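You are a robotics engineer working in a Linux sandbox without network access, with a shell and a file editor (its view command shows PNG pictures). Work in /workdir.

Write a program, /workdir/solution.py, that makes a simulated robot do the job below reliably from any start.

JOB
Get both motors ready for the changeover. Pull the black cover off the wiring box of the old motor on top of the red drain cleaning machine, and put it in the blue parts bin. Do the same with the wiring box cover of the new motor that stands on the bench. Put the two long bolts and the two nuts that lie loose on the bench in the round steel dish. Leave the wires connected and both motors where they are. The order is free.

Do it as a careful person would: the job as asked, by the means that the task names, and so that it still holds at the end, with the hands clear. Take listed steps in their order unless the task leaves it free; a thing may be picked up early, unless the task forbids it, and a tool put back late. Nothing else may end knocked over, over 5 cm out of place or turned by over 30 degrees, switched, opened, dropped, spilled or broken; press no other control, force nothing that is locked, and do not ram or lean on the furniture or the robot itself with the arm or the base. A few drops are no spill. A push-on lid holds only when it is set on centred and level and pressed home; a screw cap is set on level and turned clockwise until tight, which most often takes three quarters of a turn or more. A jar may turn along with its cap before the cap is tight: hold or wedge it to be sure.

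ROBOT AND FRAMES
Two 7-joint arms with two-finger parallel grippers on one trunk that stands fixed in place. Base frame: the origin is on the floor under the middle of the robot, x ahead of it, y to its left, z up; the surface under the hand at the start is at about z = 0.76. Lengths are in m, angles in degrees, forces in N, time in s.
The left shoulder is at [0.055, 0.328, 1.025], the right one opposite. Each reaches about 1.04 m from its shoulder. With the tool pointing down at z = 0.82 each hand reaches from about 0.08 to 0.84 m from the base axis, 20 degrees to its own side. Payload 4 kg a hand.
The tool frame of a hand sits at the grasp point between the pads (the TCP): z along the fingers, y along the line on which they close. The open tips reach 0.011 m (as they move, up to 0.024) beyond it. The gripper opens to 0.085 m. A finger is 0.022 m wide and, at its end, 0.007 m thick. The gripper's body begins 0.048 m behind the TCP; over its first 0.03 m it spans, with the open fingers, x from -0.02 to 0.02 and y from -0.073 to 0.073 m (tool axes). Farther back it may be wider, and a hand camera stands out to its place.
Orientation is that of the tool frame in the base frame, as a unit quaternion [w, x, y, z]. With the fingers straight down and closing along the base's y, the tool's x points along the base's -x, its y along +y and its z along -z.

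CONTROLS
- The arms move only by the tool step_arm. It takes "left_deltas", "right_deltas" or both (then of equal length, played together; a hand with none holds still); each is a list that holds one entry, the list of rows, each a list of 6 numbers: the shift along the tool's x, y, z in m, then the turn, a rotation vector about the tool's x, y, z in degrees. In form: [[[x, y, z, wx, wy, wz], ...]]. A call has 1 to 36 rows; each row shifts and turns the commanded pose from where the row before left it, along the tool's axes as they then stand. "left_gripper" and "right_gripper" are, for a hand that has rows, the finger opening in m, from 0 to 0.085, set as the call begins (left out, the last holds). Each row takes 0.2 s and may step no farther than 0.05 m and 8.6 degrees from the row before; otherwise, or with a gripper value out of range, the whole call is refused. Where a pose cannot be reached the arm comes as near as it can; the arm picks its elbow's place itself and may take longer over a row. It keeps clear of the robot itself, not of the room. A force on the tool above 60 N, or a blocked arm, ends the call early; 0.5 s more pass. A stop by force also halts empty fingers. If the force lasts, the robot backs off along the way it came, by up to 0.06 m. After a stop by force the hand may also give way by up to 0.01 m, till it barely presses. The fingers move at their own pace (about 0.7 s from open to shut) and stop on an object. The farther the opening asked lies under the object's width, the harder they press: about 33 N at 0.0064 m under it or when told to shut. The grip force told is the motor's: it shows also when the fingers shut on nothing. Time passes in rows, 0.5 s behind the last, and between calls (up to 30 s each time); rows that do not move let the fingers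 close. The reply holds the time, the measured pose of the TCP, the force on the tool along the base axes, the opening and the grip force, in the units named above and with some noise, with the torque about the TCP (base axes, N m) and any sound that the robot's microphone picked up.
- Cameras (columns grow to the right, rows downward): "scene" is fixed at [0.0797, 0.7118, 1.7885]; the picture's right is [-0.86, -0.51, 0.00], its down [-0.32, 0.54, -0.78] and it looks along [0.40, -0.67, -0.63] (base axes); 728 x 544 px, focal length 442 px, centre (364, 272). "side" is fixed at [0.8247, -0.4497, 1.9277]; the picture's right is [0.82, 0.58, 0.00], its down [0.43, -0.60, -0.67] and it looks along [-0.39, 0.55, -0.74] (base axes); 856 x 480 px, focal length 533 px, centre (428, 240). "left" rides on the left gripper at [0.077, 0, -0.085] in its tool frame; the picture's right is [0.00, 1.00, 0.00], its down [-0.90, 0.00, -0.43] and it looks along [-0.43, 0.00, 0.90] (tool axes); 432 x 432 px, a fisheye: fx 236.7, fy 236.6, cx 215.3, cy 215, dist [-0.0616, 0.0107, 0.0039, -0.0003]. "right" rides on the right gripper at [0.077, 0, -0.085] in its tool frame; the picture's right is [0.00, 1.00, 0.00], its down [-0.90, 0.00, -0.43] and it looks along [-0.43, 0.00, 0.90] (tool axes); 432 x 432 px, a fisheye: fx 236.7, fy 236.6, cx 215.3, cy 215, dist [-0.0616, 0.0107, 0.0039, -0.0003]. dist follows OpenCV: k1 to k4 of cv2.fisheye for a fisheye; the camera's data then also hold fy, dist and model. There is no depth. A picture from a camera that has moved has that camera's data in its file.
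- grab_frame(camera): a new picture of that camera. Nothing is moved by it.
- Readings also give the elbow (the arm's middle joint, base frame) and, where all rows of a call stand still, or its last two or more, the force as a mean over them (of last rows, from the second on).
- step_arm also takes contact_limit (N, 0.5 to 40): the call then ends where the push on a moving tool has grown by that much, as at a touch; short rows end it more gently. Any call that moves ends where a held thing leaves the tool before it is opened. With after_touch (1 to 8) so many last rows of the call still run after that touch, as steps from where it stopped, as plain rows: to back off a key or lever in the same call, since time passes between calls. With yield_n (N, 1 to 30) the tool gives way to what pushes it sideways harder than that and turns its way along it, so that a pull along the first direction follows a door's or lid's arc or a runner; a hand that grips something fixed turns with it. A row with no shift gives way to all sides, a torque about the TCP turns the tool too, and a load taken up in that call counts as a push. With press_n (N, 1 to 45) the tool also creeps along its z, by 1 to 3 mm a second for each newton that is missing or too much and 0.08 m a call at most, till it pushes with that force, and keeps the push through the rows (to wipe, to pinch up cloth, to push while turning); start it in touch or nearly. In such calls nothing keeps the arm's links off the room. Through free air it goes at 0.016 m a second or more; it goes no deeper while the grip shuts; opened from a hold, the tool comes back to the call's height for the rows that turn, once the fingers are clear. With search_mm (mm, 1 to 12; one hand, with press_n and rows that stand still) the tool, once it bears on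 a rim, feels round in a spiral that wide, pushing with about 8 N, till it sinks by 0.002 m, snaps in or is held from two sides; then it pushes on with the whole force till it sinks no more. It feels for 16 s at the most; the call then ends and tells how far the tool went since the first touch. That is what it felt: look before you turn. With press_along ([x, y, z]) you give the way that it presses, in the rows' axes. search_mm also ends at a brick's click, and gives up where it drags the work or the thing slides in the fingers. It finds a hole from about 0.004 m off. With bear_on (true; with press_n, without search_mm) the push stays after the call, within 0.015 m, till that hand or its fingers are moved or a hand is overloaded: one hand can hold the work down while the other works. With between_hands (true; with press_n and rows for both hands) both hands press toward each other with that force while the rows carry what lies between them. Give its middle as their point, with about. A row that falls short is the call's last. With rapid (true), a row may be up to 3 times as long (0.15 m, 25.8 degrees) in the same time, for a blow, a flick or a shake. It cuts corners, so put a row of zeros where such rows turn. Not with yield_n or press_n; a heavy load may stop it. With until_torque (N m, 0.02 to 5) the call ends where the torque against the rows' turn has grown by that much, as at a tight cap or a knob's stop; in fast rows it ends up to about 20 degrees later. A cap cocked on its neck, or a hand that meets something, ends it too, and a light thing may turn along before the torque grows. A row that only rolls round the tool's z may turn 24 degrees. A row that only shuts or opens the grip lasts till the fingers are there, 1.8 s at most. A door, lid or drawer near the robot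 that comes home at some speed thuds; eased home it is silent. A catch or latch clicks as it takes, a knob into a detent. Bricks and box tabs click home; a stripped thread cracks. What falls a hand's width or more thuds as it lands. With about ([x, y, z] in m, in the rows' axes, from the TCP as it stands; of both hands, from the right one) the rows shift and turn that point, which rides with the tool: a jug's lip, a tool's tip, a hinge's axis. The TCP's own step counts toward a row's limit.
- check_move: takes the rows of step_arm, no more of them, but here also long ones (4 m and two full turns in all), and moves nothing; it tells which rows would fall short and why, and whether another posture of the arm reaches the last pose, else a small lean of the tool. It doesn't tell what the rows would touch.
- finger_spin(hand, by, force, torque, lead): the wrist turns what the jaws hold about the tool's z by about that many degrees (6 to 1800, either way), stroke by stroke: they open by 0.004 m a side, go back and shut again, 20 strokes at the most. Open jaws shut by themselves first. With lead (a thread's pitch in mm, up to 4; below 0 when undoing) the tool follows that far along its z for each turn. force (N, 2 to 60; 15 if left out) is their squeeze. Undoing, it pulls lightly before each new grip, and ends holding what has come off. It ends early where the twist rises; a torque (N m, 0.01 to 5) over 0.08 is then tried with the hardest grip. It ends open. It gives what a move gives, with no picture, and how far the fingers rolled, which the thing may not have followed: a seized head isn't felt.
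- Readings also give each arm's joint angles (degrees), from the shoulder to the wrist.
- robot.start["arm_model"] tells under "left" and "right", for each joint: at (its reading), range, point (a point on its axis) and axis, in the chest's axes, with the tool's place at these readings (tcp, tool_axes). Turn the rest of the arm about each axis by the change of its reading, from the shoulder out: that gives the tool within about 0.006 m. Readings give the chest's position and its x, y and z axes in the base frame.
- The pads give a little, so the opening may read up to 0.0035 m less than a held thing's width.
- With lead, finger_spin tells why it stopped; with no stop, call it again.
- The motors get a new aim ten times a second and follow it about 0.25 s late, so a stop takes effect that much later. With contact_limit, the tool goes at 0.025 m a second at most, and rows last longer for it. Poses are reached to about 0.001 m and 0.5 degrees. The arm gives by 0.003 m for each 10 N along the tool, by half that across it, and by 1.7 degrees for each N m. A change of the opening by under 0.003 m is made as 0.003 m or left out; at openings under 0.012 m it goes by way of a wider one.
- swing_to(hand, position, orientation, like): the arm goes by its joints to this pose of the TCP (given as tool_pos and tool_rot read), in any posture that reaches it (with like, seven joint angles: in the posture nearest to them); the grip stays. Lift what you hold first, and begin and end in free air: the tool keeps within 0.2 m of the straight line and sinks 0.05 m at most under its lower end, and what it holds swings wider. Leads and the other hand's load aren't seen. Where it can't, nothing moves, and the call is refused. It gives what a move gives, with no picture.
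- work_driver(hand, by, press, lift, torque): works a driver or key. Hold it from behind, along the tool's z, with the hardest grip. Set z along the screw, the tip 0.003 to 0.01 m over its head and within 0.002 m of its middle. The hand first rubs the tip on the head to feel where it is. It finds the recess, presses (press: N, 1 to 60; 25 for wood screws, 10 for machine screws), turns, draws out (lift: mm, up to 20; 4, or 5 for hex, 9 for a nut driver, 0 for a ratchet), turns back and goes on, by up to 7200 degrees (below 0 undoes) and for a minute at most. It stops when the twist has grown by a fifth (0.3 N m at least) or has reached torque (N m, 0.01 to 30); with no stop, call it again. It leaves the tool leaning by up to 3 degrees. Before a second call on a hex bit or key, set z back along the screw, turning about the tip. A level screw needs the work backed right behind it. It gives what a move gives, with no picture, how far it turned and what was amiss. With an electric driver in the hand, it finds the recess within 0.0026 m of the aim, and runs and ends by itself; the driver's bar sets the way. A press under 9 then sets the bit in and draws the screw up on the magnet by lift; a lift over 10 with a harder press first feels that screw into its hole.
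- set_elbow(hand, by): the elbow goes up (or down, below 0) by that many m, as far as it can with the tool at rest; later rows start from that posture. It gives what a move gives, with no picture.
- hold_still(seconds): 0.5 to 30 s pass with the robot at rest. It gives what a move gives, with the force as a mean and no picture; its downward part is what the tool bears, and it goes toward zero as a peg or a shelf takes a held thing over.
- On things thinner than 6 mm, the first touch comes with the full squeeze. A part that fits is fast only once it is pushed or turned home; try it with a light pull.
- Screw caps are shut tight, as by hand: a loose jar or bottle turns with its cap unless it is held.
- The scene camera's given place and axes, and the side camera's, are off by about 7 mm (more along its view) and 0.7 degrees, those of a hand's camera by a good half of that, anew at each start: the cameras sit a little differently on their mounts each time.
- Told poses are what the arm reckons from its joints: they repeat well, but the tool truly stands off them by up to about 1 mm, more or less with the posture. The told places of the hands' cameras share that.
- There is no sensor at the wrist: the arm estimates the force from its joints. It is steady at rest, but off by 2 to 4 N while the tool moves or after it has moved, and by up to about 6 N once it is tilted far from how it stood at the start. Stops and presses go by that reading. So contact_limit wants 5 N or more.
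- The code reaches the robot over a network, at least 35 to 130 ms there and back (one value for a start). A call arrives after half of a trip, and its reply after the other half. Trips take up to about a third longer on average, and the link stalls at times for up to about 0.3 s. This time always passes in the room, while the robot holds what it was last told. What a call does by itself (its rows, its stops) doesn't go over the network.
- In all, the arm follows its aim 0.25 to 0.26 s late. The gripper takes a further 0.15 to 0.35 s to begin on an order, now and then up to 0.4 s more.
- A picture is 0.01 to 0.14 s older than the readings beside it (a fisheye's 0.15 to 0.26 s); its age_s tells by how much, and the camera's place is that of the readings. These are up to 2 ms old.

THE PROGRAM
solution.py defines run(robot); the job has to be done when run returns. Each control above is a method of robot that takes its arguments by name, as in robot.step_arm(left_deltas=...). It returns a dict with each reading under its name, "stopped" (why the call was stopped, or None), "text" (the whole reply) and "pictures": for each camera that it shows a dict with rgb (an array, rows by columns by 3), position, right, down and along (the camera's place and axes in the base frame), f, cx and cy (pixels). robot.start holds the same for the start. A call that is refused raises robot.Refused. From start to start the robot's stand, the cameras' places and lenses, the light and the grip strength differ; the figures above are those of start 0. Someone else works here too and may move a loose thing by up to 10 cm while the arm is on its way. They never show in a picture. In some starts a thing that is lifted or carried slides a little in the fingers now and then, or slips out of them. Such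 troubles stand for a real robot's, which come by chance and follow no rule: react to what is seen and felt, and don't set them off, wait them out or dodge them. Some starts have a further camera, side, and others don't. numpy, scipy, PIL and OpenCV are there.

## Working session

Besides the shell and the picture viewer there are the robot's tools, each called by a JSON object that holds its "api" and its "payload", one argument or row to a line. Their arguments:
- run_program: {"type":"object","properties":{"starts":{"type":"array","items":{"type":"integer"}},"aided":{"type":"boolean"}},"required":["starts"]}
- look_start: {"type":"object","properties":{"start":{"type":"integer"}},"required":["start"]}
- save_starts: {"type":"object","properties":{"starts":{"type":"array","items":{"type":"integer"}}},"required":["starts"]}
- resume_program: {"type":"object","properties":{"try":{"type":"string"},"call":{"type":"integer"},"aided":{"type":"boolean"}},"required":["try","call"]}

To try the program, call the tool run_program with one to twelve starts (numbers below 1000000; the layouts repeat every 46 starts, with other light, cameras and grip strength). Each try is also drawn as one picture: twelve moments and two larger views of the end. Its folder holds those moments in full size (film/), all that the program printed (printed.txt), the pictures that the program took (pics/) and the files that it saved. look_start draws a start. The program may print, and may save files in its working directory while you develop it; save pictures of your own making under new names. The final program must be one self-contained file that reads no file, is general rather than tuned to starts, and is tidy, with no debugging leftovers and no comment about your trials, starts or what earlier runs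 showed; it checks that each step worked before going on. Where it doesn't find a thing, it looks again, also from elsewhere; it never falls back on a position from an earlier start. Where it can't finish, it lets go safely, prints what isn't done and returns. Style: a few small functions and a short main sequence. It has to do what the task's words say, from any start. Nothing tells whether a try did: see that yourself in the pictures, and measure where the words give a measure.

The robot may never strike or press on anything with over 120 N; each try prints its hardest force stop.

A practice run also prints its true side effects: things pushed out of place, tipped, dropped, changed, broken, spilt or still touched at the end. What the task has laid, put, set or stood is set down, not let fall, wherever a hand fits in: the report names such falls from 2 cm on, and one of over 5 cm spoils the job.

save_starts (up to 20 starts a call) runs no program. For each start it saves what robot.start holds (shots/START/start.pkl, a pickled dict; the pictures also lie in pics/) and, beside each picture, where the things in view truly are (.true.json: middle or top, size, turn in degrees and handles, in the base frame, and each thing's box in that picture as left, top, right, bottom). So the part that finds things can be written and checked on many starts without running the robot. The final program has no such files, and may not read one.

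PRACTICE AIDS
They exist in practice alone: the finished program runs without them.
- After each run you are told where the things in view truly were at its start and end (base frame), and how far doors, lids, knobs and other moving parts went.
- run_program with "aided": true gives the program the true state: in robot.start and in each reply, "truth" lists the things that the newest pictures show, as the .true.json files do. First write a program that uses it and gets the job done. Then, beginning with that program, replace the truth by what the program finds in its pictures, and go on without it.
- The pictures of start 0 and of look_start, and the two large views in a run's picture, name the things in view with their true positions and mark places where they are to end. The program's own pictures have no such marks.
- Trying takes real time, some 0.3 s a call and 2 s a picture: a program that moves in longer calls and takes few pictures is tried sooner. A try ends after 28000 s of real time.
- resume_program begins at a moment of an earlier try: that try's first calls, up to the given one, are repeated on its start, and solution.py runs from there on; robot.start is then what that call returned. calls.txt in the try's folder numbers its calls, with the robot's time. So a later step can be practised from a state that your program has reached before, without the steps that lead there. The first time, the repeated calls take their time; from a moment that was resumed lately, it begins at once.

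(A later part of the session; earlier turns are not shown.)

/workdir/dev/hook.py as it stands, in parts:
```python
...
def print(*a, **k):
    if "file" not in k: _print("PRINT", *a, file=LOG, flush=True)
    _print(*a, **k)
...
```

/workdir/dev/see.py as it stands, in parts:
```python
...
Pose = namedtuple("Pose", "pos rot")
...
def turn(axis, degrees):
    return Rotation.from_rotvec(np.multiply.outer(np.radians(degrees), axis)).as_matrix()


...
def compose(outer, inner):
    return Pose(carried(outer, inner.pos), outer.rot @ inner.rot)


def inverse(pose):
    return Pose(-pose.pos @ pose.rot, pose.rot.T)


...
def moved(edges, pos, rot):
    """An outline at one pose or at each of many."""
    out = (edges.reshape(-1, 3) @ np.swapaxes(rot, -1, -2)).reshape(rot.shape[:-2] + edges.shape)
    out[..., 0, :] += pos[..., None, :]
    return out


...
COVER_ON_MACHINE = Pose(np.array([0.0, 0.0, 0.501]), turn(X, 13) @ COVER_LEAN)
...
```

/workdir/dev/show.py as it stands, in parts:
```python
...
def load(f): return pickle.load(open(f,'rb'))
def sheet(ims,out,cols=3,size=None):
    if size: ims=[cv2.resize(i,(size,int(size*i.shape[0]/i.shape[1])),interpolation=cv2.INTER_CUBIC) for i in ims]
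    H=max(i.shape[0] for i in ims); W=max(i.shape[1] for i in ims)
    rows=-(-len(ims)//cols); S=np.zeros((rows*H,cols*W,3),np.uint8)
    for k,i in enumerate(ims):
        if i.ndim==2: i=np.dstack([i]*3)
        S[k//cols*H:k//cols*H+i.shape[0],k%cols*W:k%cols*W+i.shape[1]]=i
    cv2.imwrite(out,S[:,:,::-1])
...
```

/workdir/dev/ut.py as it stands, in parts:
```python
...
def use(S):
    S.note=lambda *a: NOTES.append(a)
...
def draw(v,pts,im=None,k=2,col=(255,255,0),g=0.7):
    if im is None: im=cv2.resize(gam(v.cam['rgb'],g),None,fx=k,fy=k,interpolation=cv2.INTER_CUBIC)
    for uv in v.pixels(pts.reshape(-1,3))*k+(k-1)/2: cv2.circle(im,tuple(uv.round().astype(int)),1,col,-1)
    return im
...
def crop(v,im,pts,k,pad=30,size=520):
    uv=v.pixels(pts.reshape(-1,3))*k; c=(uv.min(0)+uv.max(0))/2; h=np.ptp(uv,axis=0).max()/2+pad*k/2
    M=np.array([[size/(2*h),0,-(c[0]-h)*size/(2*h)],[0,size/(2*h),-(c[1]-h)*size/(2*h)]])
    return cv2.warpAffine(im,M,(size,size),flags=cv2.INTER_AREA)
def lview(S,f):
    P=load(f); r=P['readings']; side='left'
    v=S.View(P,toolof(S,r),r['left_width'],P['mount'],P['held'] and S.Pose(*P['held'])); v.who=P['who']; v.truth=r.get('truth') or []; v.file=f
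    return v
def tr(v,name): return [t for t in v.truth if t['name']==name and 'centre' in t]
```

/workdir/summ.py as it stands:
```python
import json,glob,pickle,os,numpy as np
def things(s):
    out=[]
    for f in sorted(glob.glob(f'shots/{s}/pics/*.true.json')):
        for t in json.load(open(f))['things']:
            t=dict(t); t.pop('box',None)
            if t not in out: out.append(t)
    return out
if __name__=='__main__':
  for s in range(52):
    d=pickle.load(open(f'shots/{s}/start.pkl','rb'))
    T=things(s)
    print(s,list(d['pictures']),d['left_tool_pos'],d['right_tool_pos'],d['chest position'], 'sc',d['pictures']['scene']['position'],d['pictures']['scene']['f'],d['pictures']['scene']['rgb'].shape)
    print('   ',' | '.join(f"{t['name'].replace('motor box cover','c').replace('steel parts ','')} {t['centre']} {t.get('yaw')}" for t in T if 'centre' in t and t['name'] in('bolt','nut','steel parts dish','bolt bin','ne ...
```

```bash
cd /workdir && for f in dev/hook.py dev/hook_truth.py dev/lg.py dev/ut.py dev/show.py dev/b7.py dev/b8.py dev/b9.py dev/b3.py dev/b4.py; do echo "=== $f"; cat $f; done
```

```text
=== dev/hook.py


import pickle, sys, time
np.set_printoptions(precision=4, suppress=True, linewidth=200)
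LOG = open("log.txt", "w")
TRUTH = {}
def note(*a):
    print("   ", *a, file=LOG, flush=True)
def who(d=2):
    f = sys._getframe(d); out = []
    while f and f.f_code.co_name != "run":
        out.append(f.f_code.co_name); f = f.f_back
    return "<".join(n for n in out if n[0] not in "_<")
_look, _call, _print = Hand.look, Hand.call, print
COUNT = [0]
def print(*a, **k):
    if "file" not in k: _print("PRINT", *a, file=LOG, flush=True)
    _print(*a, **k)
def _look2(self):
    v = _look(self); COUNT[0] += 1
    d = dict(v.cam); d["readings"] = {k: x for k, x in self.readings.items() if k not in ("pictures", "text", "arm_model")}
    d["who"], d["mount"], d["held"] = who(), self.mount, None if self.cover is None else tuple(self.cover)
    pickle.dump(d, open(f"p{COUNT[0]:03d}.pkl", "wb"))
    TRUTH["now"] = self.readings.get("truth") or []
    note(f"LOOK p{COUNT[0]:03d}", d["who"], "|", "; ".join(f"{t['name'].replace('motor box ','').replace('steel parts ','')} {t['centre']} {t.get('yaw')}/{t.get('tilt')}" for t in TRUTH["now"] if "centre" in t and t["name"] in ("bolt", "nut", "steel parts dish", "bolt bin", "new motor box cover", "old motor box cover", "new motor")))
    return v
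def _call2(self, control, **a):
    r = _call(self, control, **a)
    if a.get("camera") is None and a.get("seconds") is None:
        snd = [x for x in self.readings["text"].split("\n") if "sound" in x]
        _print(self.readings["clock"], who(), np.array(self.read("tool_pos")), "w", self.read("width"), self.read("grasp_force"), "F", self.read("wrist_force"), "q", np.round(self.read("joint angles")).astype(int), r or "", *snd, file=LOG, flush=True)
    return r
Hand.look, Hand.call = _look2, _call2
_fp = find_parts
def find_parts(view, others):
    r = _fp(view, others); note("parts", [(p.kind, round(p.x, 4), round(p.y, 4), round(p.yaw)) for p in r]); return r
=== dev/hook_truth.py
def fit_mounted(views, cover, spread):
    old = cover.pos[2] > 1
    t = [t for t in TRUTH["now"] if t["name"] == ("old" if old else "new") + " motor box cover"][0]
    rot = turn(Z, -4) @ COVER_ON_MACHINE.rot if old else turn(Z, t["yaw"] + 90) @ COVER_LEAN
    return Pose(np.array(t["centre"]) + 0.0035 * rot[:, 2], rot), 1
=== dev/lg.py
import sys,re
# usage: lg.py run [from-time [to-time]] ; compact log view
d=sys.argv[1]; t0=float(sys.argv[2]) if len(sys.argv)>2 else 0; t1=float(sys.argv[3]) if len(sys.argv)>3 else 1e9
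import glob
d=glob.glob(f'runs/{d}*')[0]
t=0; last={}
for l in open(d+'/log.txt'):
    l=l.rstrip(); m=re.match(r'([\d.]+) ',l)
    if m: t=float(m.group(1))
    if 'LOOK' in l:
        head,_,rest=l.partition('|'); items=[x.strip() for x in rest.split(';') if x.strip()]
        new=[x for x in items if x not in last]; last.update({x:1 for x in items})
        l=head+'| '+'; '.join(new)
    l=l.replace('play<','').replace('np.float64','').replace('; the commanded pose is now the measured one','').replace(' (left hand)','').replace('the force on the tool changed by as much as was asked','TOUCH')
    if t0<=t<=t1: print(l[:220])
=== dev/ut.py
import sys,time,json,glob,pickle; sys.path[:0]=['dev','.']
import numpy as np
from show import *
from summ import things
np.set_printoptions(precision=3,suppress=True,linewidth=170)
NOTES=[]
def use(S):
    S.note=lambda *a: NOTES.append(a)
def startview(S,st,h):
    w,x,y,z=st[h+'_tool_rot']; tool=S.Pose(np.array(st[h+'_tool_pos']),S.Rotation.from_quat([x,y,z,w]).as_matrix())
    m,sc=S.camera_offset(S.View(st['pictures'][h],tool,0.085,np.zeros(3)))
    return S.View(st['pictures'][h],tool,st[h+'_width'],m)
def truth(s,name): return [np.array(t['centre']) for t in things(s) if t['name']==name and 'centre' in t]
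import cv2
def draw(v,pts,im=None,k=2,col=(255,255,0),g=0.7):
    if im is None: im=cv2.resize(gam(v.cam['rgb'],g),None,fx=k,fy=k,interpolation=cv2.INTER_CUBIC)
    for uv in v.pixels(pts.reshape(-1,3))*k+(k-1)/2: cv2.circle(im,tuple(uv.round().astype(int)),1,col,-1)
    return im
def g8(a,k=2): return cv2.resize(np.uint8(np.clip(a,0,1)*255),None,fx=k,fy=k,interpolation=cv2.INTER_NEAREST)
def toolof(S,r,h='left'):
    w,x,y,z=r[h+'_tool_rot']; return S.Pose(np.array(r[h+'_tool_pos']),S.Rotation.from_quat([x,y,z,w]).as_matrix())
def pview(S,f,m=None,held=None):
    P=load(f); r=P['readings']; t=toolof(S,r)
    if m is None: m=S.camera_offset(S.View(P,t,0.085,np.zeros(3)))[0]
    return S.View(P,t,r['left_width'],m,held)
def on(S,x,y,yaw,P):
    s=S.standing(S.Thing('',x,y,yaw)); r=s.rot@P.rot
    return S.Pose(S.carried(s,P.pos),r)
def crop(v,im,pts,k,pad=30,size=520):
    uv=v.pixels(pts.reshape(-1,3))*k; c=(uv.min(0)+uv.max(0))/2; h=np.ptp(uv,axis=0).max()/2+pad*k/2
    M=np.array([[size/(2*h),0,-(c[0]-h)*size/(2*h)],[0,size/(2*h),-(c[1]-h)*size/(2*h)]])
    return cv2.warpAffine(im,M,(size,size),flags=cv2.INTER_AREA)
def lview(S,f):
    P=load(f); r=P['readings']; side='left'
    v=S.View(P,toolof(S,r),r['left_width'],P['mount'],P['held'] and S.Pose(*P['held'])); v.who=P['who']; v.truth=r.get('truth') or []; v.file=f
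    return v
def tr(v,name): return [t for t in v.truth if t['name']==name and 'centre' in t]
=== dev/show.py
import sys,pickle,cv2,numpy as np
def load(f): return pickle.load(open(f,'rb'))
def sheet(ims,out,cols=3,size=None):
    if size: ims=[cv2.resize(i,(size,int(size*i.shape[0]/i.shape[1])),interpolation=cv2.INTER_CUBIC) for i in ims]
    H=max(i.shape[0] for i in ims); W=max(i.shape[1] for i in ims)
    rows=-(-len(ims)//cols); S=np.zeros((rows*H,cols*W,3),np.uint8)
    for k,i in enumerate(ims):
        if i.ndim==2: i=np.dstack([i]*3)
        S[k//cols*H:k//cols*H+i.shape[0],k%cols*W:k%cols*W+i.shape[1]]=i
    cv2.imwrite(out,S[:,:,::-1])
def gam(i,g=0.6): return (255*(i/255.)**g).astype(np.uint8)
if __name__=='__main__':
    d=sys.argv[1]; cols=int(sys.argv[2]); size=int(sys.argv[3])
    sheet([gam(load(f'{d}/{n}.pkl')['rgb'],0.7) for n in sys.argv[4:]],'v/a.png',cols,size)
=== dev/b7.py
from ut import *
import see as S; use(S)
from multiprocessing import Pool
cv2.setNumThreads(1)
SH={0:(0,0),1:(0.05,0.1),2:(0.1,0.05),3:(0.05,0),4:(0.05,0.05)}
def one(f):
    v=lview(S,f); out=[]
    if 'survey' not in v.who and 'search' not in v.who: return out
    if v.tool.rot[2,2]>-0.85: kinds=[('machine','old motor box cover')]
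    else: kinds=[('dish','steel parts dish'),('motor','new motor box cover'),('bin','bolt bin')]
    for k,n in kinds:
        if k not in sys.argv[2:]: continue
        NOTES.clear(); r=getattr(S,'find_'+k)(v); t=tr(v,n)
        if k=='motor' and tr(v,'new motor'): t=[dict(centre=np.array(tr(v,'new motor')[0]['centre'])+[-0.094,0.004,0])]
        if k=='machine' and t and t[0]['centre'][2]<1.2: t=[]
        if t: out.append((k,f,r,np.array(t[0]['centre'][:2]),NOTES[0][2] if NOTES else 0,v.eye))
        elif r and k!='machine': out.append((k,f,r,np.array([9,9]),NOTES[0][2],v.eye))
    return out
if __name__=='__main__':
    fs=[f for f in sorted(glob.glob(f'runs/{sys.argv[1]}*/p0*.pkl')) if int(f[-7:-4])>2]
    seen=set(); keep=[]
    for f in fs:
        r=load(f)['readings']; key=(f[:-8],tuple(np.round(r['left_tool_pos'],2)),r['left_width']>0.08)
        if key not in seen: keep.append(f); seen.add(key)
    R=sum(Pool(2).map(one,keep),[])
    for k in sys.argv[2:]:
        E=[];miss=[]
        for kk,f,r,t,m,eye in R:
            if kk!=k: continue
            if r is None:
                if np.linalg.norm(eye[:2]-t)<0.16: miss.append((f[9:-4],np.round(m,2).tolist()))
                continue
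            e=(np.array(r[1:3])-t)*1000
            if np.abs(e).max()>9: print(k,'BAD',f[9:-4],np.round(r[1:],3),e.round(),np.round(m,2),'dist',round(np.linalg.norm(eye[:2]-r[1:3]),2))
            else: E.append([*e,r.yaw,np.ravel(m)[0]])
        E=np.array(E); print(k,len(E),'mean',E.mean(0),'std',E.std(0),'min',E.min(0),'max',E.max(0)); print('  miss',miss)
=== dev/b8.py
from ut import *
import see as S; use(S)
from multiprocessing import Pool
cv2.setNumThreads(1)
def known(v,f):
    st=int(f.split('start')[1].split('/')[0]); out={}
    for t in v.truth:
        if 'centre' not in t: continue
        c=t['centre']
        if t['name']=='bolt bin': out['bin']=S.Thing('bin',c[0],c[1],t['yaw']+90)
        if t['name']=='steel parts dish': out['dish']=S.Thing('dish',c[0],c[1],0)
        if t['name']=='new motor': out['motor']=S.Thing('motor',c[0]-0.094,c[1]+0.004,t['yaw']+90)
    for l in open(f[:-8]+'log.txt'):
        if l.startswith('    machine'):
            x,y,a=map(float,l.split('[')[1].split(']')[0].split()); out['machine']=S.Thing('machine',x,y,a); break
    return out
def one(f):
    v=lview(S,f); K=known(v,f); out=[]
    if v.tool.rot[2,2]>-0.85: return out
    for k in sys.argv[2:]:
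        NOTES.clear(); t0=time.time()
        r=S.find_by_colour(v,k,v.blue if k=='bin' else v.dark,[K['machine']],0.8)
        m=max([n[2] for n in NOTES],default=0)
        out.append((k,f,r,np.array(K[k][1:3]) if k in K else np.array([9,9]),m,v.eye,time.time()-t0))
    return out
def files(pat,who):
    fs=[f for f in sorted(glob.glob(f'runs/{pat}*/p[0-9]*.pkl')) if int(f[-7:-4])>2]
    seen=set(); keep=[]
    for f in fs:
        P=load(f); r=P['readings']; key=(f[:-8],tuple(np.round(r['left_tool_pos'],2)),r['left_width']>0.08,str([t['centre'] for t in r.get('truth',[]) if t['name'] in('nut','bolt') and 'pick' in who]))
        if key not in seen and any(w in P['who'] for w in who.split()): keep.append(f); seen.add(key)
    return keep
if __name__=='__main__':
    R=sum(Pool(2).map(one,files(sys.argv[1],'survey search put_cover')),[])
    for k in sys.argv[2:]:
        E=[];miss=[]
        for kk,f,r,t,m,eye,dt in R:
            if kk!=k: continue
            if r is None:
                if np.linalg.norm(eye[:2]-t)<0.16: miss.append((f[9:-4],np.round(m,2).tolist()))
                continue
            e=(np.array(r[1:3])-t)*1000
            if np.abs(e).max()>9: print(k,'BAD',f[9:-4],np.round(r[1:],3),e.round(),np.round(m,2),'dist',round(np.linalg.norm(eye[:2]-r[1:3]),2))
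            else: E.append([*e,r.yaw,m,dt])
        E=np.array(E); print(k,len(E),'mean',E.mean(0),'std',E.std(0),'min',E.min(0),'max',E.max(0)); print('  miss',miss)
=== dev/b9.py
from b8 import *
def one(f):
    v=lview(S,f); K=known(v,f); NOTES.clear(); t0=time.time()
    r=S.find_parts(v,K.values()); dt=time.time()-t0; free=v.without(K.values())
    T=[t for t in v.truth if t['name'] in('nut','bolt') and t['centre'][2]<0.7725]
    out=[]
    for t in T:
        c=np.array(t['centre']); m=[p for p in r if p.kind==t['name'] and np.hypot(*(c[:2]-p[1:3]))<0.012]
        if m:
            p=m[0]; r.remove(p); R=S.turn(S.Z,t['yaw'])[:2,:2]; e=1000*(np.array(p[1:3])-c[:2])@R
            cs=[n[2] for n in NOTES if n[0]==p.kind and n[1][0]==p.x][0]
            out.append((p.kind+(' near' if 'pick' in v.who else ' far'),f,[*e,(p.yaw-t['yaw'])%360-180 if p.kind=='bolt' else 0,cs.mean(),cs.min(),dt]))
        else:
            h=0.036 if t['name']=='bolt' else 0.014
            pts=c+S.block([-h,-0.014,0],[h,0.014,0],4)@S.turn(S.Z,t['yaw']).T
            if S.sample(free,v.pixels(pts)).min()>0.5 and np.hypot(*(c[:2]-v.eye[:2]))<0.9*(v.eye[2]-0.76):
                out.append(('MISS',f,t['name'],c,[(n[0],n[2]) for n in NOTES if np.hypot(*(n[1][:2]-c[:2]))<0.02]))
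    for p in r: out.append(('FALSE',f,p.kind,np.round(p[1:],3),round(np.hypot(*(v.eye[:2]-p[1:3])),2),[n[2] for n in NOTES if n[1][0]==p.x]))
    return out
if __name__=='__main__':
    R=sum(Pool(2).map(one,files(sys.argv[1],'survey pick')),[])
    for k in ('nut far','nut near','bolt far','bolt near'):
        E=np.array([r[2] for r in R if r[0]==k]); print(k,len(E),'mean',E.mean(0).round(2),'std',E.std(0).round(2),'min',E.min(0).round(2),'max',E.max(0).round(2))
    for k in ('MISS','FALSE'):
        L=[r for r in R if r[0]==k]; print(k,len(L))
        for r in L[:14]: print('  ',r[1][9:-4],*r[2:])
=== dev/b3.py
from ut import *
import see as S; use(S)
d='runs/009_start10/'
m=S.camera_offset(pview(S,d+'h1.pkl',np.zeros(3)))[0]
for n in 'h1 h2 h3 h4 h5 m1 m2 m3 m4 o1 o2 o3 b1'.split():
    v=pview(S,d+n+'.pkl',m); t=time.time(); NOTES.clear(); S.find_machine(v); print(n,NOTES[0][1]-[0.686,0.107,-4],round(NOTES[0][2],2),round(time.time()-t,1))
rng=np.random.default_rng(1)
def test(d,names,true,cal):
    m=S.camera_offset(pview(S,d+cal+'.pkl',np.zeros(3)))[0]; print(d,m*1000)
    for ns in names:
        V=[pview(S,d+n+'.pkl',m) for n in ns.split()]
        for k in range(2):
            g=S.Pose(true.pos+rng.uniform(-1,1,3)*0.008,true.rot@S.turn(S.unit(rng.normal(size=3)),1))
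            t=time.time(); p,mk=S.fit_cover(V,g,[0.015,0.015,0.015,2,2,2])
            print(ns,1000*(p.pos-true.pos)@true.rot,S.Rotation.from_matrix(true.rot.T@p.rot).as_rotvec(degrees=True),round(mk,2),round(time.time()-t,1))
def on(x,y,yaw,P):
    s=S.standing(S.Thing('',x,y,yaw)); r=s.rot@P.rot
    return S.Pose(S.carried(s,P.pos)+r[:,2]*0.0035,r)
test(d,['o1','o2','o3','o4','o3 o4'],on(0.686,0.107,-4,S.COVER_ON_MACHINE),'h1')
test('runs/007_start9/',['o1','o2','o3','o2 o3'],on(0.736,0.157,-4,S.COVER_ON_MACHINE),'o1')
test('runs/008_start5/',['n1','n2','n3','n2 n3'],on(0.318,-0.325,0,S.Pose(np.array([0,0,0.102]),S.COVER_LEAN)),'b4')
=== dev/b4.py
from ut import *
import see as S; use(S)
ims=[]
for d,cal,names,true in [('runs/009_start10/','h1','o2 o3 o4',on(S,0.686,0.107,-4,S.COVER_ON_MACHINE)),('runs/008_start5/','b4','n2 n3 n4',on(S,0.318,-0.325,0,S.Pose(np.array([0,0,0.102]),S.COVER_LEAN)))]:
    m=S.camera_offset(pview(S,d+cal+'.pkl',np.zeros(3)))[0]
    for n in names.split():
        v=pview(S,d+n+'.pkl',m); e=S.moved(S.COVER_EDGES,*true)[:,0]
        im=draw(v,e[::2],k=3,g=0.5); ims.append(crop(v,im,e,3))
sheet(ims,'v/a.png',3)
```

View /workdir/start0/pics/000_scene.png

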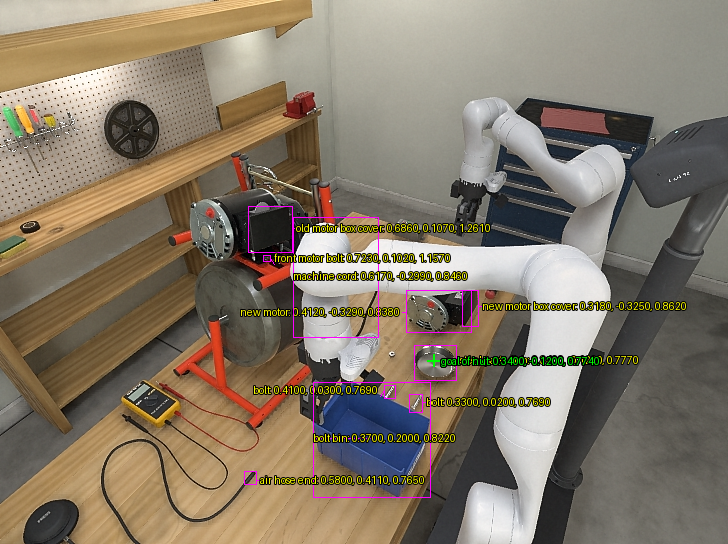

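```bash
cd /workdir && python3 dev/lg.py 011_start4 0 90 | head -80; ls runs/011_start4 | head -80
```

```text
    LOOK p001  | bolt [0.38, 0.07, 0.769] -90.0/0; dish [0.39, -0.07, 0.777] -90.0/0; bolt [0.46, 0.08, 0.769] -90.0/0; nut [0.53, 0.04, 0.764] -90.0/0; nut [0.52, -0.05, 0.764] -90.0/0; new cover [0.368, -0.275, 0.862] 
3.2 go [ 0.3297 -0.5507  1.1499] w 0.085 0.0 F [1.0, 1.1, 0.6] q [-162  -16  -98   81  -17   97 -118]
    LOOK p002  | 
8.1 go<travel<search [0.4297 0.1995 1.1698] w 0.085 0.1 F [2.3, -0.1, -0.9] q [-46 -40 -50 117 -18  36 -98]
    LOOK p003 spot<search | 
    machine [ 0.74    0.1579 -5.0606] 0.7889278
15.2 go<travel<survey [0.421  0.2807 1.0507] w 0.085 0.1 F [3.2, -2.1, -0.7] q [ -7  10   7 100 -26  78 111]
    LOOK p004 survey | 
    bin [ 0.4183  0.2502 -0.3058] 0.99
    dish [ 0.3884 -0.0686] (0.67, 0.98)
    motor [  0.8654   0.0165 140.0103] 0.5679807
    parts [('bolt', (0.379), (0.0679), 91), ('bolt', (0.4589), (0.0774), 89), ('nut', (0.5181), (-0.0501), 10), ('nut', (0.5286), (0.0397), 10)]
20.8 go<travel<survey [0.3689 0.2996 1.1305] w 0.085 0.0 F [1.0, 0.4, -1.1] q [ 8 -1  3 92  0 88 -6]
24.4 swing<travel<survey [0.3693 0.3001 1.1307] w 0.085 0.1 F [2.1, -0.5, -1.5] q [ 71  -4  61  93   4  89 -10]
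27.7 go<travel<survey [0.4202 0.0196 1.0497] w 0.085 0.2 F [2.2, -3.1, -1.6] q [ 63  18  49  96 -40  70  87]
    LOOK p005 survey | 
    dish [ 0.3905 -0.0698] (0.57, 0.99)
    motor [ 0.3656 -0.2754  0.4472] 0.852427
    parts [('bolt', (0.3806), (0.072), 90), ('bolt', (0.4607), (0.0821), 89), ('nut', (0.5193), (-0.0502), 20), ('nut', (0.5296), (0.0395), 21)]
31.2 go<travel<survey [ 0.4192 -0.2006  1.0509] w 0.085 0.0 F [1.1, -0.8, 0.0] q [ 71  37  45  67 -48  74  64]
    LOOK p006 survey | 
    dish [ 0.391  -0.0726] (0.31, 0.65)
    motor [ 0.367  -0.2766 -0.3948] 0.8196382
    parts []
34.7 go<travel<survey<stow_parts [0.4205 0.0204 1.0504] w 0.085 0.0 F [1.5, -2.5, 1.2] q [ 62  18  48  96 -40  70  87]
    LOOK p007 survey<stow_parts | 
    dish [ 0.3908 -0.0697] (0.55, 0.99)
    motor [ 0.3655 -0.2748  0.342 ] 0.8506647
    parts [('bolt', (0.3807), (0.0726), 90), ('bolt', (0.461), (0.0821), 89), ('nut', (0.5195), (-0.0503), 15), ('nut', (0.5298), (0.0396), 9)]
37.7 grip<pick_part<tried<stow_parts [0.4205 0.0197 1.0503] w 0.085 0.1 F [1.5, -2.4, 1.3] q [ 62  18  48  96 -40  70  87]
41.9 go<hover<pick_part<tried<stow_parts [ 0.519  -0.0496  0.8452] w 0.085 0.0 F [1.7, -0.8, 1.5] q [ 66  60  60  70 -50  76   6]
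    LOOK p008 pick_part<tried<stow_parts | 
    parts [('nut', (0.518), (-0.0491), 2), ('nut', (0.5291), (0.041), 1)]
45.2 grip<pick_part<tried<stow_parts [ 0.5189 -0.0493  0.8449] w 0.0402 0.1 F [1.6, -1.6, 0.4] q [ 66  60  60  70 -50  77   6]
47.6 go<pick_part<tried<stow_parts [ 0.5183 -0.0499  0.8059] w 0.0402 0.1 F [1.5, -0.2, -1.6] q [ 68  66  66  72 -59  77 -37]
49.2 feel<pick_part<tried<stow_parts [ 0.5181 -0.0489  0.7851] w 0.0402 0.0 F [3.1, -0.9, -1.7] q [ 68  67  65  74 -60  75 -36]
51.3 grip<pick_part<tried<stow_parts [ 0.5182 -0.0488  0.7851] w 0.016 34.7 F [3.1, -0.8, -1.8] q [ 68  67  65  74 -60  75 -36]
54.5 go<hover<put_part<tried<deliver<stow_parts [ 0.391  -0.0944  0.8563] w 0.016 34.9 F [3.2, -0.8, -0.8] q [ 88  63  79  84 -62  83 -98]
    LOOK p009 spot<put_part<tried<deliver<stow_parts | nut [0.391, -0.094, 0.836] -30.0/0
    dish [ 0.3895 -0.07  ] (0.49, 0.87)
57.0 go<put_part<tried<deliver<stow_parts [ 0.389  -0.042   0.8382] w 0.016 34.9 F [2.2, -0.2, -0.4] q [ 88  62  80  95 -63  79 -89]
59.8 feel<put_part<tried<deliver<stow_parts [ 0.3901 -0.0414  0.7963] w 0.016 35.4 F [1.1, -0.5, 0.0] q [ 88  66  76  97 -66  75 -87] stopped in row 11: TOUCH; the commanded pose now lies on the row's line, as far along 
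61.6 grip<put_part<tried<deliver<stow_parts [ 0.3901 -0.0415  0.7963] w 0.0246 0.1 F [1.2, -1.0, -0.4] q [ 88  66  76  97 -66  74 -87]
62.7 go<put_part<tried<deliver<stow_parts [ 0.3899 -0.0419  0.8478] w 0.0246 0.0 F [0.8, -1.5, -2.6] q [ 88  61  80  94 -62  79 -89]
64.3 go<rise<let_go<tried<deliver<stow_parts [ 0.3899 -0.0415  1.0196] w 0.0246 0.1 F [1.9, 0.2, -2.2] q [ 88  49  88  78 -49  96 -98]
66.5 grip<let_go<tried<deliver<stow_parts [ 0.39   -0.0419  1.0192] w 0.0846 0.0 F [0.9, 1.0, -1.1] q [ 88  49  88  78 -49  97 -98]
72.0 go<travel<survey<stow_parts [0.4199 0.0204 1.0501] w 0.0846 0.0 F [0.1, -1.1, -1.4] q [ 62  17  47  96 -39  69  87]
    LOOK p010 survey<stow_parts | nut [0.39, -0.041, 0.775] -30.0/0
    dish [ 0.3908 -0.0696] (0.58, 0.99)
    motor [ 0.3654 -0.2756  0.4811] 0.8512974
    parts [('bolt', (0.3809), (0.0725), 91), ('bolt', (0.461), (0.0815), 90), ('nut', (0.5302), (0.0395), 24)]
75.0 grip<pick_part<tried<stow_parts [0.42   0.0204 1.0499] w 0.0846 0.2 F [0.2, -1.1, -1.3] q [ 62  17  47  96 -39  69  86]
78.3 go<hover<pick_part<tried<stow_parts [0.5308 0.0401 0.8462] w 0.0846 0.1 F [0.6, -1.6, -1.4] q [ 58  51  50  81 -41  67  64]
    LOOK p011 pick_part<tried<stow_parts | 
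    parts [('nut', (0.5288), (0.0412), -7)]
81.6 grip<pick_part<tried<stow_parts [0.5304 0.04   0.8464] w 0.0406 0.1 F [1.2, -1.0, -1.4] q [ 58  51  50  81 -41  66  64]
83.4 go<pick_part<tried<stow_parts [0.5283 0.0412 0.8046] w 0.0406 0.0 F [0.8, -1.1, -2.0] q [ 60  57  54  84 -49  65  40]
84.8 feel<pick_part<tried<stow_parts [0.529  0.0415 0.7854] w 0.0406 0.1 F [1.2, 0.6, -1.5] q [ 59  58  53  84 -50  63  41]
86.9 grip<pick_part<tried<stow_parts [0.5287 0.041  0.7856] w 0.016 35.2 F [0.9, -0.3, -1.5] q [ 59  58  53  84 -50  63  41]
calls.txt
film
film.png
log.txt
p001.pkl
p002.pkl
p003.pkl
p004.pkl
p005.pkl
p006.pkl
p007.pkl
p008.pkl
p009.pkl
p010.pkl
p011.pkl
p012.pkl
p013.pkl
p014.pkl
p015.pkl
p016.pkl
p017.pkl
p018.pkl
p019.pkl
p020.pkl
p021.pkl
p022.pkl
p023.pkl
p024.pkl
p025.pkl
p026.pkl
p027.pkl
p028.pkl
p029.pkl
p030.pkl
p031.pkl
p032.pkl
p033.pkl
p034.pkl
p035.pkl
p036.pkl
p037.pkl
pics
printed.txt
solution.py
```

```bash
cd /workdir && python3 dev/lg.py 011_start4 | grep LOOK | cut -c1-70 && python3 dev/show.py runs/011_start4 4 432 p003 p004 p005 p006 p008 p009 p024 p025 p026 p027 p028 p029
```

```text
    LOOK p001  | bolt [0.38, 0.07, 0.769] -90.0/0; dish [0.39, -0.07, 
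    LOOK p002  | 
    LOOK p003 spot<search | 
    LOOK p004 survey | 
    LOOK p005 survey | 
    LOOK p006 survey | 
    LOOK p007 survey<stow_parts | 
    LOOK p008 pick_part<tried<stow_parts | 
    LOOK p009 spot<put_part<tried<deliver<stow_parts | nut [0.391, -0.
    LOOK p010 survey<stow_parts | nut [0.39, -0.041, 0.775] -30.0/0
    LOOK p011 pick_part<tried<stow_parts | 
    LOOK p012 spot<put_part<tried<deliver<stow_parts | nut [0.392, -0.
    LOOK p013 survey<stow_parts | nut [0.389, -0.098, 0.775] 30.0/0
    LOOK p014 pick_part<tried<stow_parts | 
    LOOK p015 spot<put_part<tried<deliver<stow_parts | bolt [0.392, -0
    LOOK p016 survey<stow_parts | bolt [0.412, -0.066, 0.78] 89.0/0
    LOOK p017 pick_part<tried<stow_parts | 
    LOOK p018 spot<put_part<tried<deliver<stow_parts | bolt [0.392, -0
    LOOK p019 survey<stow_parts | bolt [0.369, -0.066, 0.78] 89.0/0
    LOOK p020 survey<stow_parts | 
    LOOK p021 survey<stow_parts | 
    LOOK p022 survey<stow_parts | 
    LOOK p023 spot<search<pull_cover<tried | 
    LOOK p024 pull_cover<tried | 
    LOOK p025 pull_cover<tried | 
    LOOK p026 spot<put_cover<tried<deliver | old cover [0.42, 0.217, 0
    LOOK p027 put_cover<tried<deliver | old cover [0.417, 0.249, 0.889
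    LOOK p028 put_cover<tried<deliver | old cover [0.417, 0.249, 0.767
    LOOK p029 spot<search<pull_cover<tried | 
    LOOK p030 pull_cover<tried | 
    LOOK p031 pull_cover<tried | 
    LOOK p032 spot<put_cover<tried<deliver | new cover [0.418, 0.286, 
    LOOK p033 put_cover<tried<deliver | new cover [0.418, 0.249, 0.882
    LOOK p034 put_cover<tried<deliver | new cover [0.419, 0.25, 0.774]
    LOOK p035 survey | 
    LOOK p036 survey | 
    LOOK p037 survey | 
```

View /workdir/v/a.png

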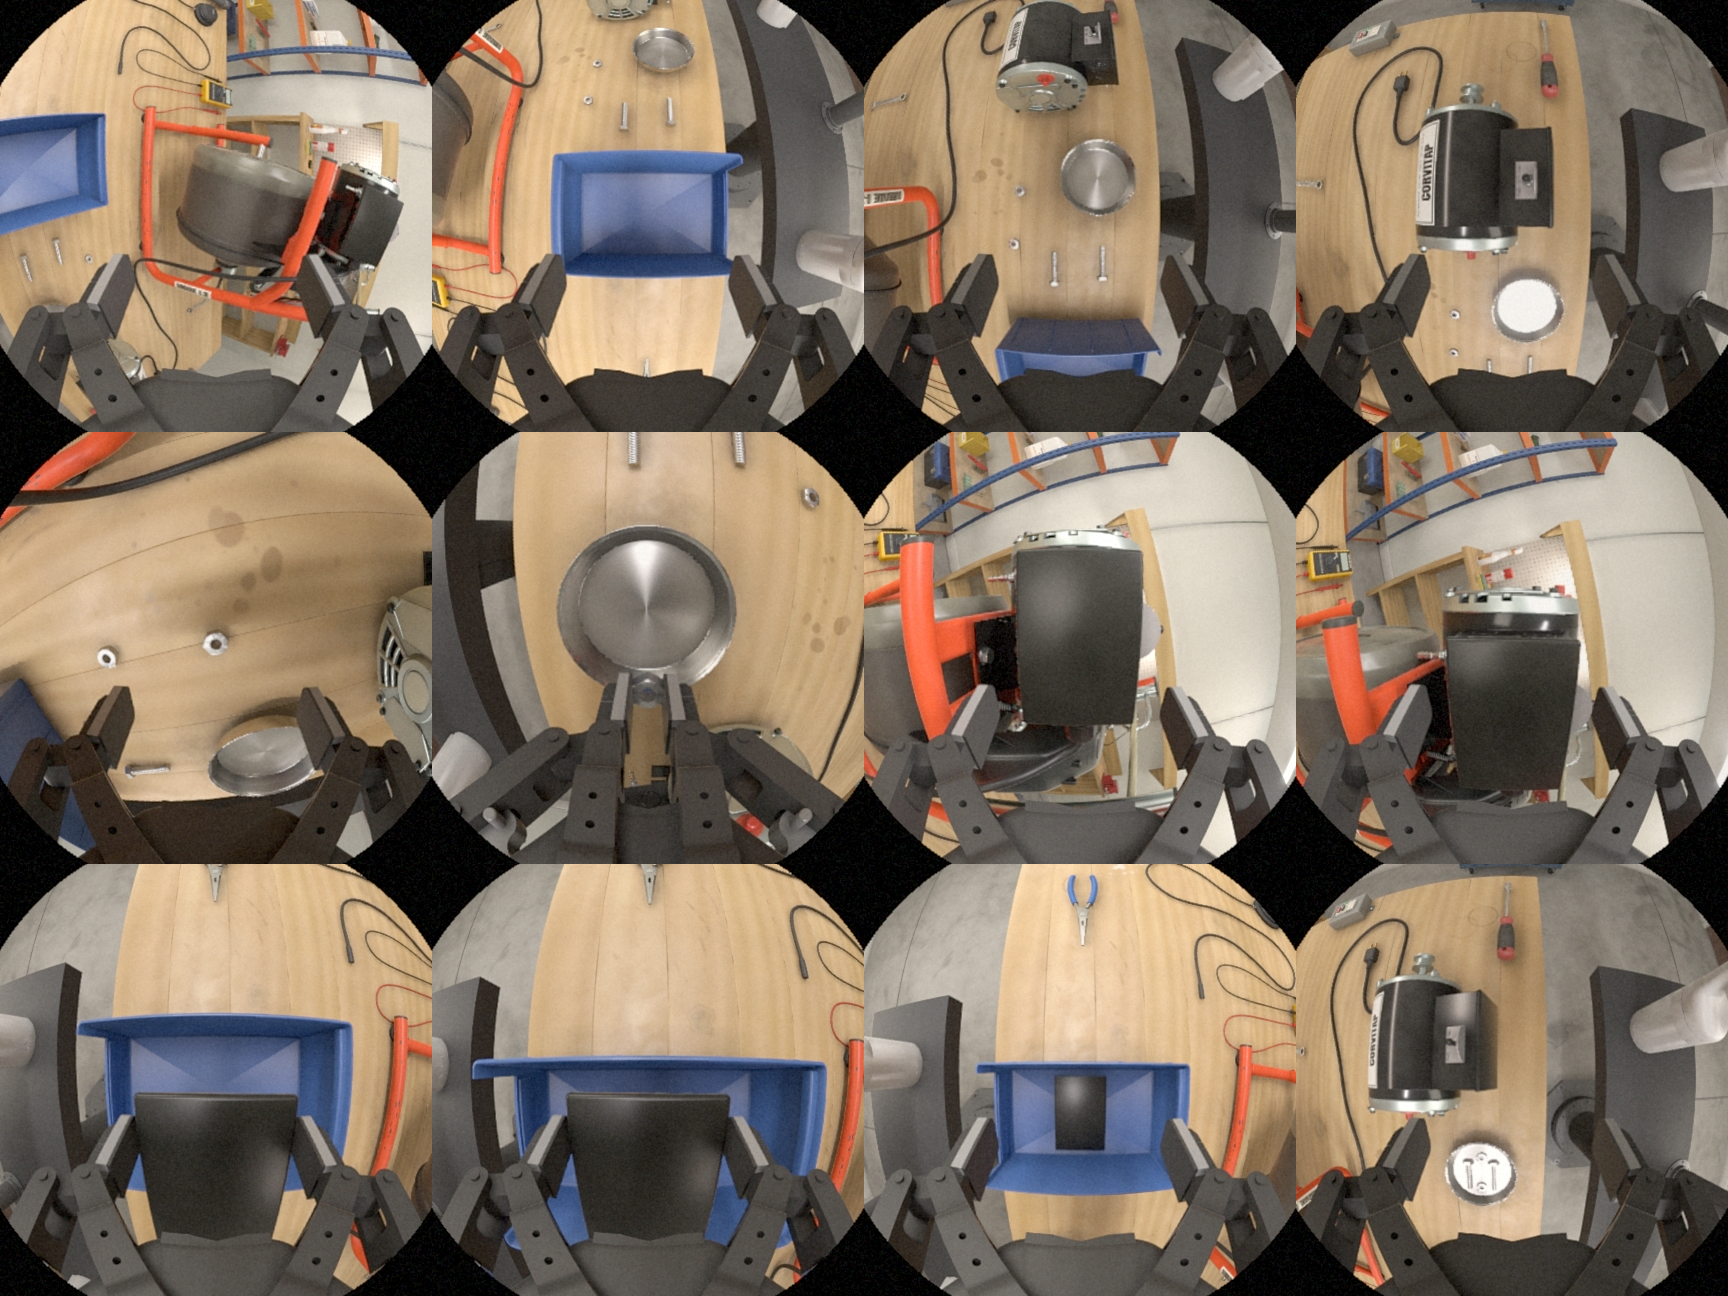

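```bash
cd /workdir && cat > dev/c1.py <<'E'
from ut import *
import see as S; use(S)
def cover_views(pat='01'):
    out=[]
    for d in sorted(glob.glob(f'runs/{pat}*')):
        fs=[f for f in sorted(glob.glob(d+'/p[0-9]*.pkl')) if load(f)['who'].split('<')[0] in('pull_cover',)]
        for f in fs:
            v=lview(S,f); old=v.tool.pos[2]>1.1
            t=tr(v,('old' if old else 'new')+' motor box cover')
            if not t: continue
            t=t[0]
            rot=S.turn(S.Z,-4)@S.COVER_ON_MACHINE.rot if old else S.turn(S.Z,t['yaw']+90)@S.COVER_LEAN
            v.true=S.Pose(np.array(t['centre'])+0.0035*rot[:,2],rot); v.old=old
            out.append(v)
    return out
if __name__=='__main__':
    V=cover_views()
    for old in (1,0):
        ims=[]
        for v in V:
            if v.old==old:
                e=S.moved(S.COVER_EDGES,*v.true)[:,0]
                im=draw(v,e[::3],k=2,g=0.5); ims.append(crop(v,im,e,2,60,400)); print(v.file,old,S.compose(S.inverse(v.true),S.Pose(v.eye,np.eye(3))).pos)
        sheet(ims,f'v/c{old}.png',4)
E
python3 dev/c1.py
```

```text
runs/010_start0/p032.pkl 1 [0.045 0.001 0.147]
runs/010_start0/p033.pkl 1 [ 0.088 -0.002  0.132]
runs/011_start1/p032.pkl 1 [ 0.042 -0.     0.141]
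runs/011_start1/p033.pkl 1 [ 0.091 -0.001  0.129]
runs/011_start2/p051.pkl 1 [0.031 0.002 0.142]
runs/011_start2/p052.pkl 1 [0.081 0.003 0.129]
runs/011_start3/p030.pkl 1 [0.033 0.004 0.141]
runs/011_start3/p031.pkl 1 [0.082 0.003 0.126]
runs/011_start4/p024.pkl 1 [0.032 0.    0.138]
runs/011_start4/p025.pkl 1 [ 0.084 -0.     0.125]
runs/011_start6/p032.pkl 1 [0.04  0.002 0.144]
runs/011_start6/p033.pkl 1 [0.089 0.    0.131]
runs/011_start7/p036.pkl 1 [ 0.035 -0.004  0.147]
runs/011_start7/p037.pkl 1 [ 0.086 -0.004  0.137]
runs/010_start0/p039.pkl 0 [ 0.027 -0.001  0.153]
runs/010_start0/p040.pkl 0 [-0.031  0.001  0.143]
runs/011_start2/p057.pkl 0 [ 0.001 -0.006  0.139]
runs/011_start2/p058.pkl 0 [-0.056 -0.002  0.136]
runs/011_start3/p036.pkl 0 [ 0.002 -0.003  0.155]
runs/011_start3/p037.pkl 0 [-0.057 -0.004  0.134]
runs/011_start4/p030.pkl 0 [-0.    -0.001  0.148]
runs/011_start4/p031.pkl 0 [-0.058 -0.     0.133]
runs/011_start7/p042.pkl 0 [-0.    -0.001  0.147]
runs/011_start7/p043.pkl 0 [-0.059  0.004  0.145]
```

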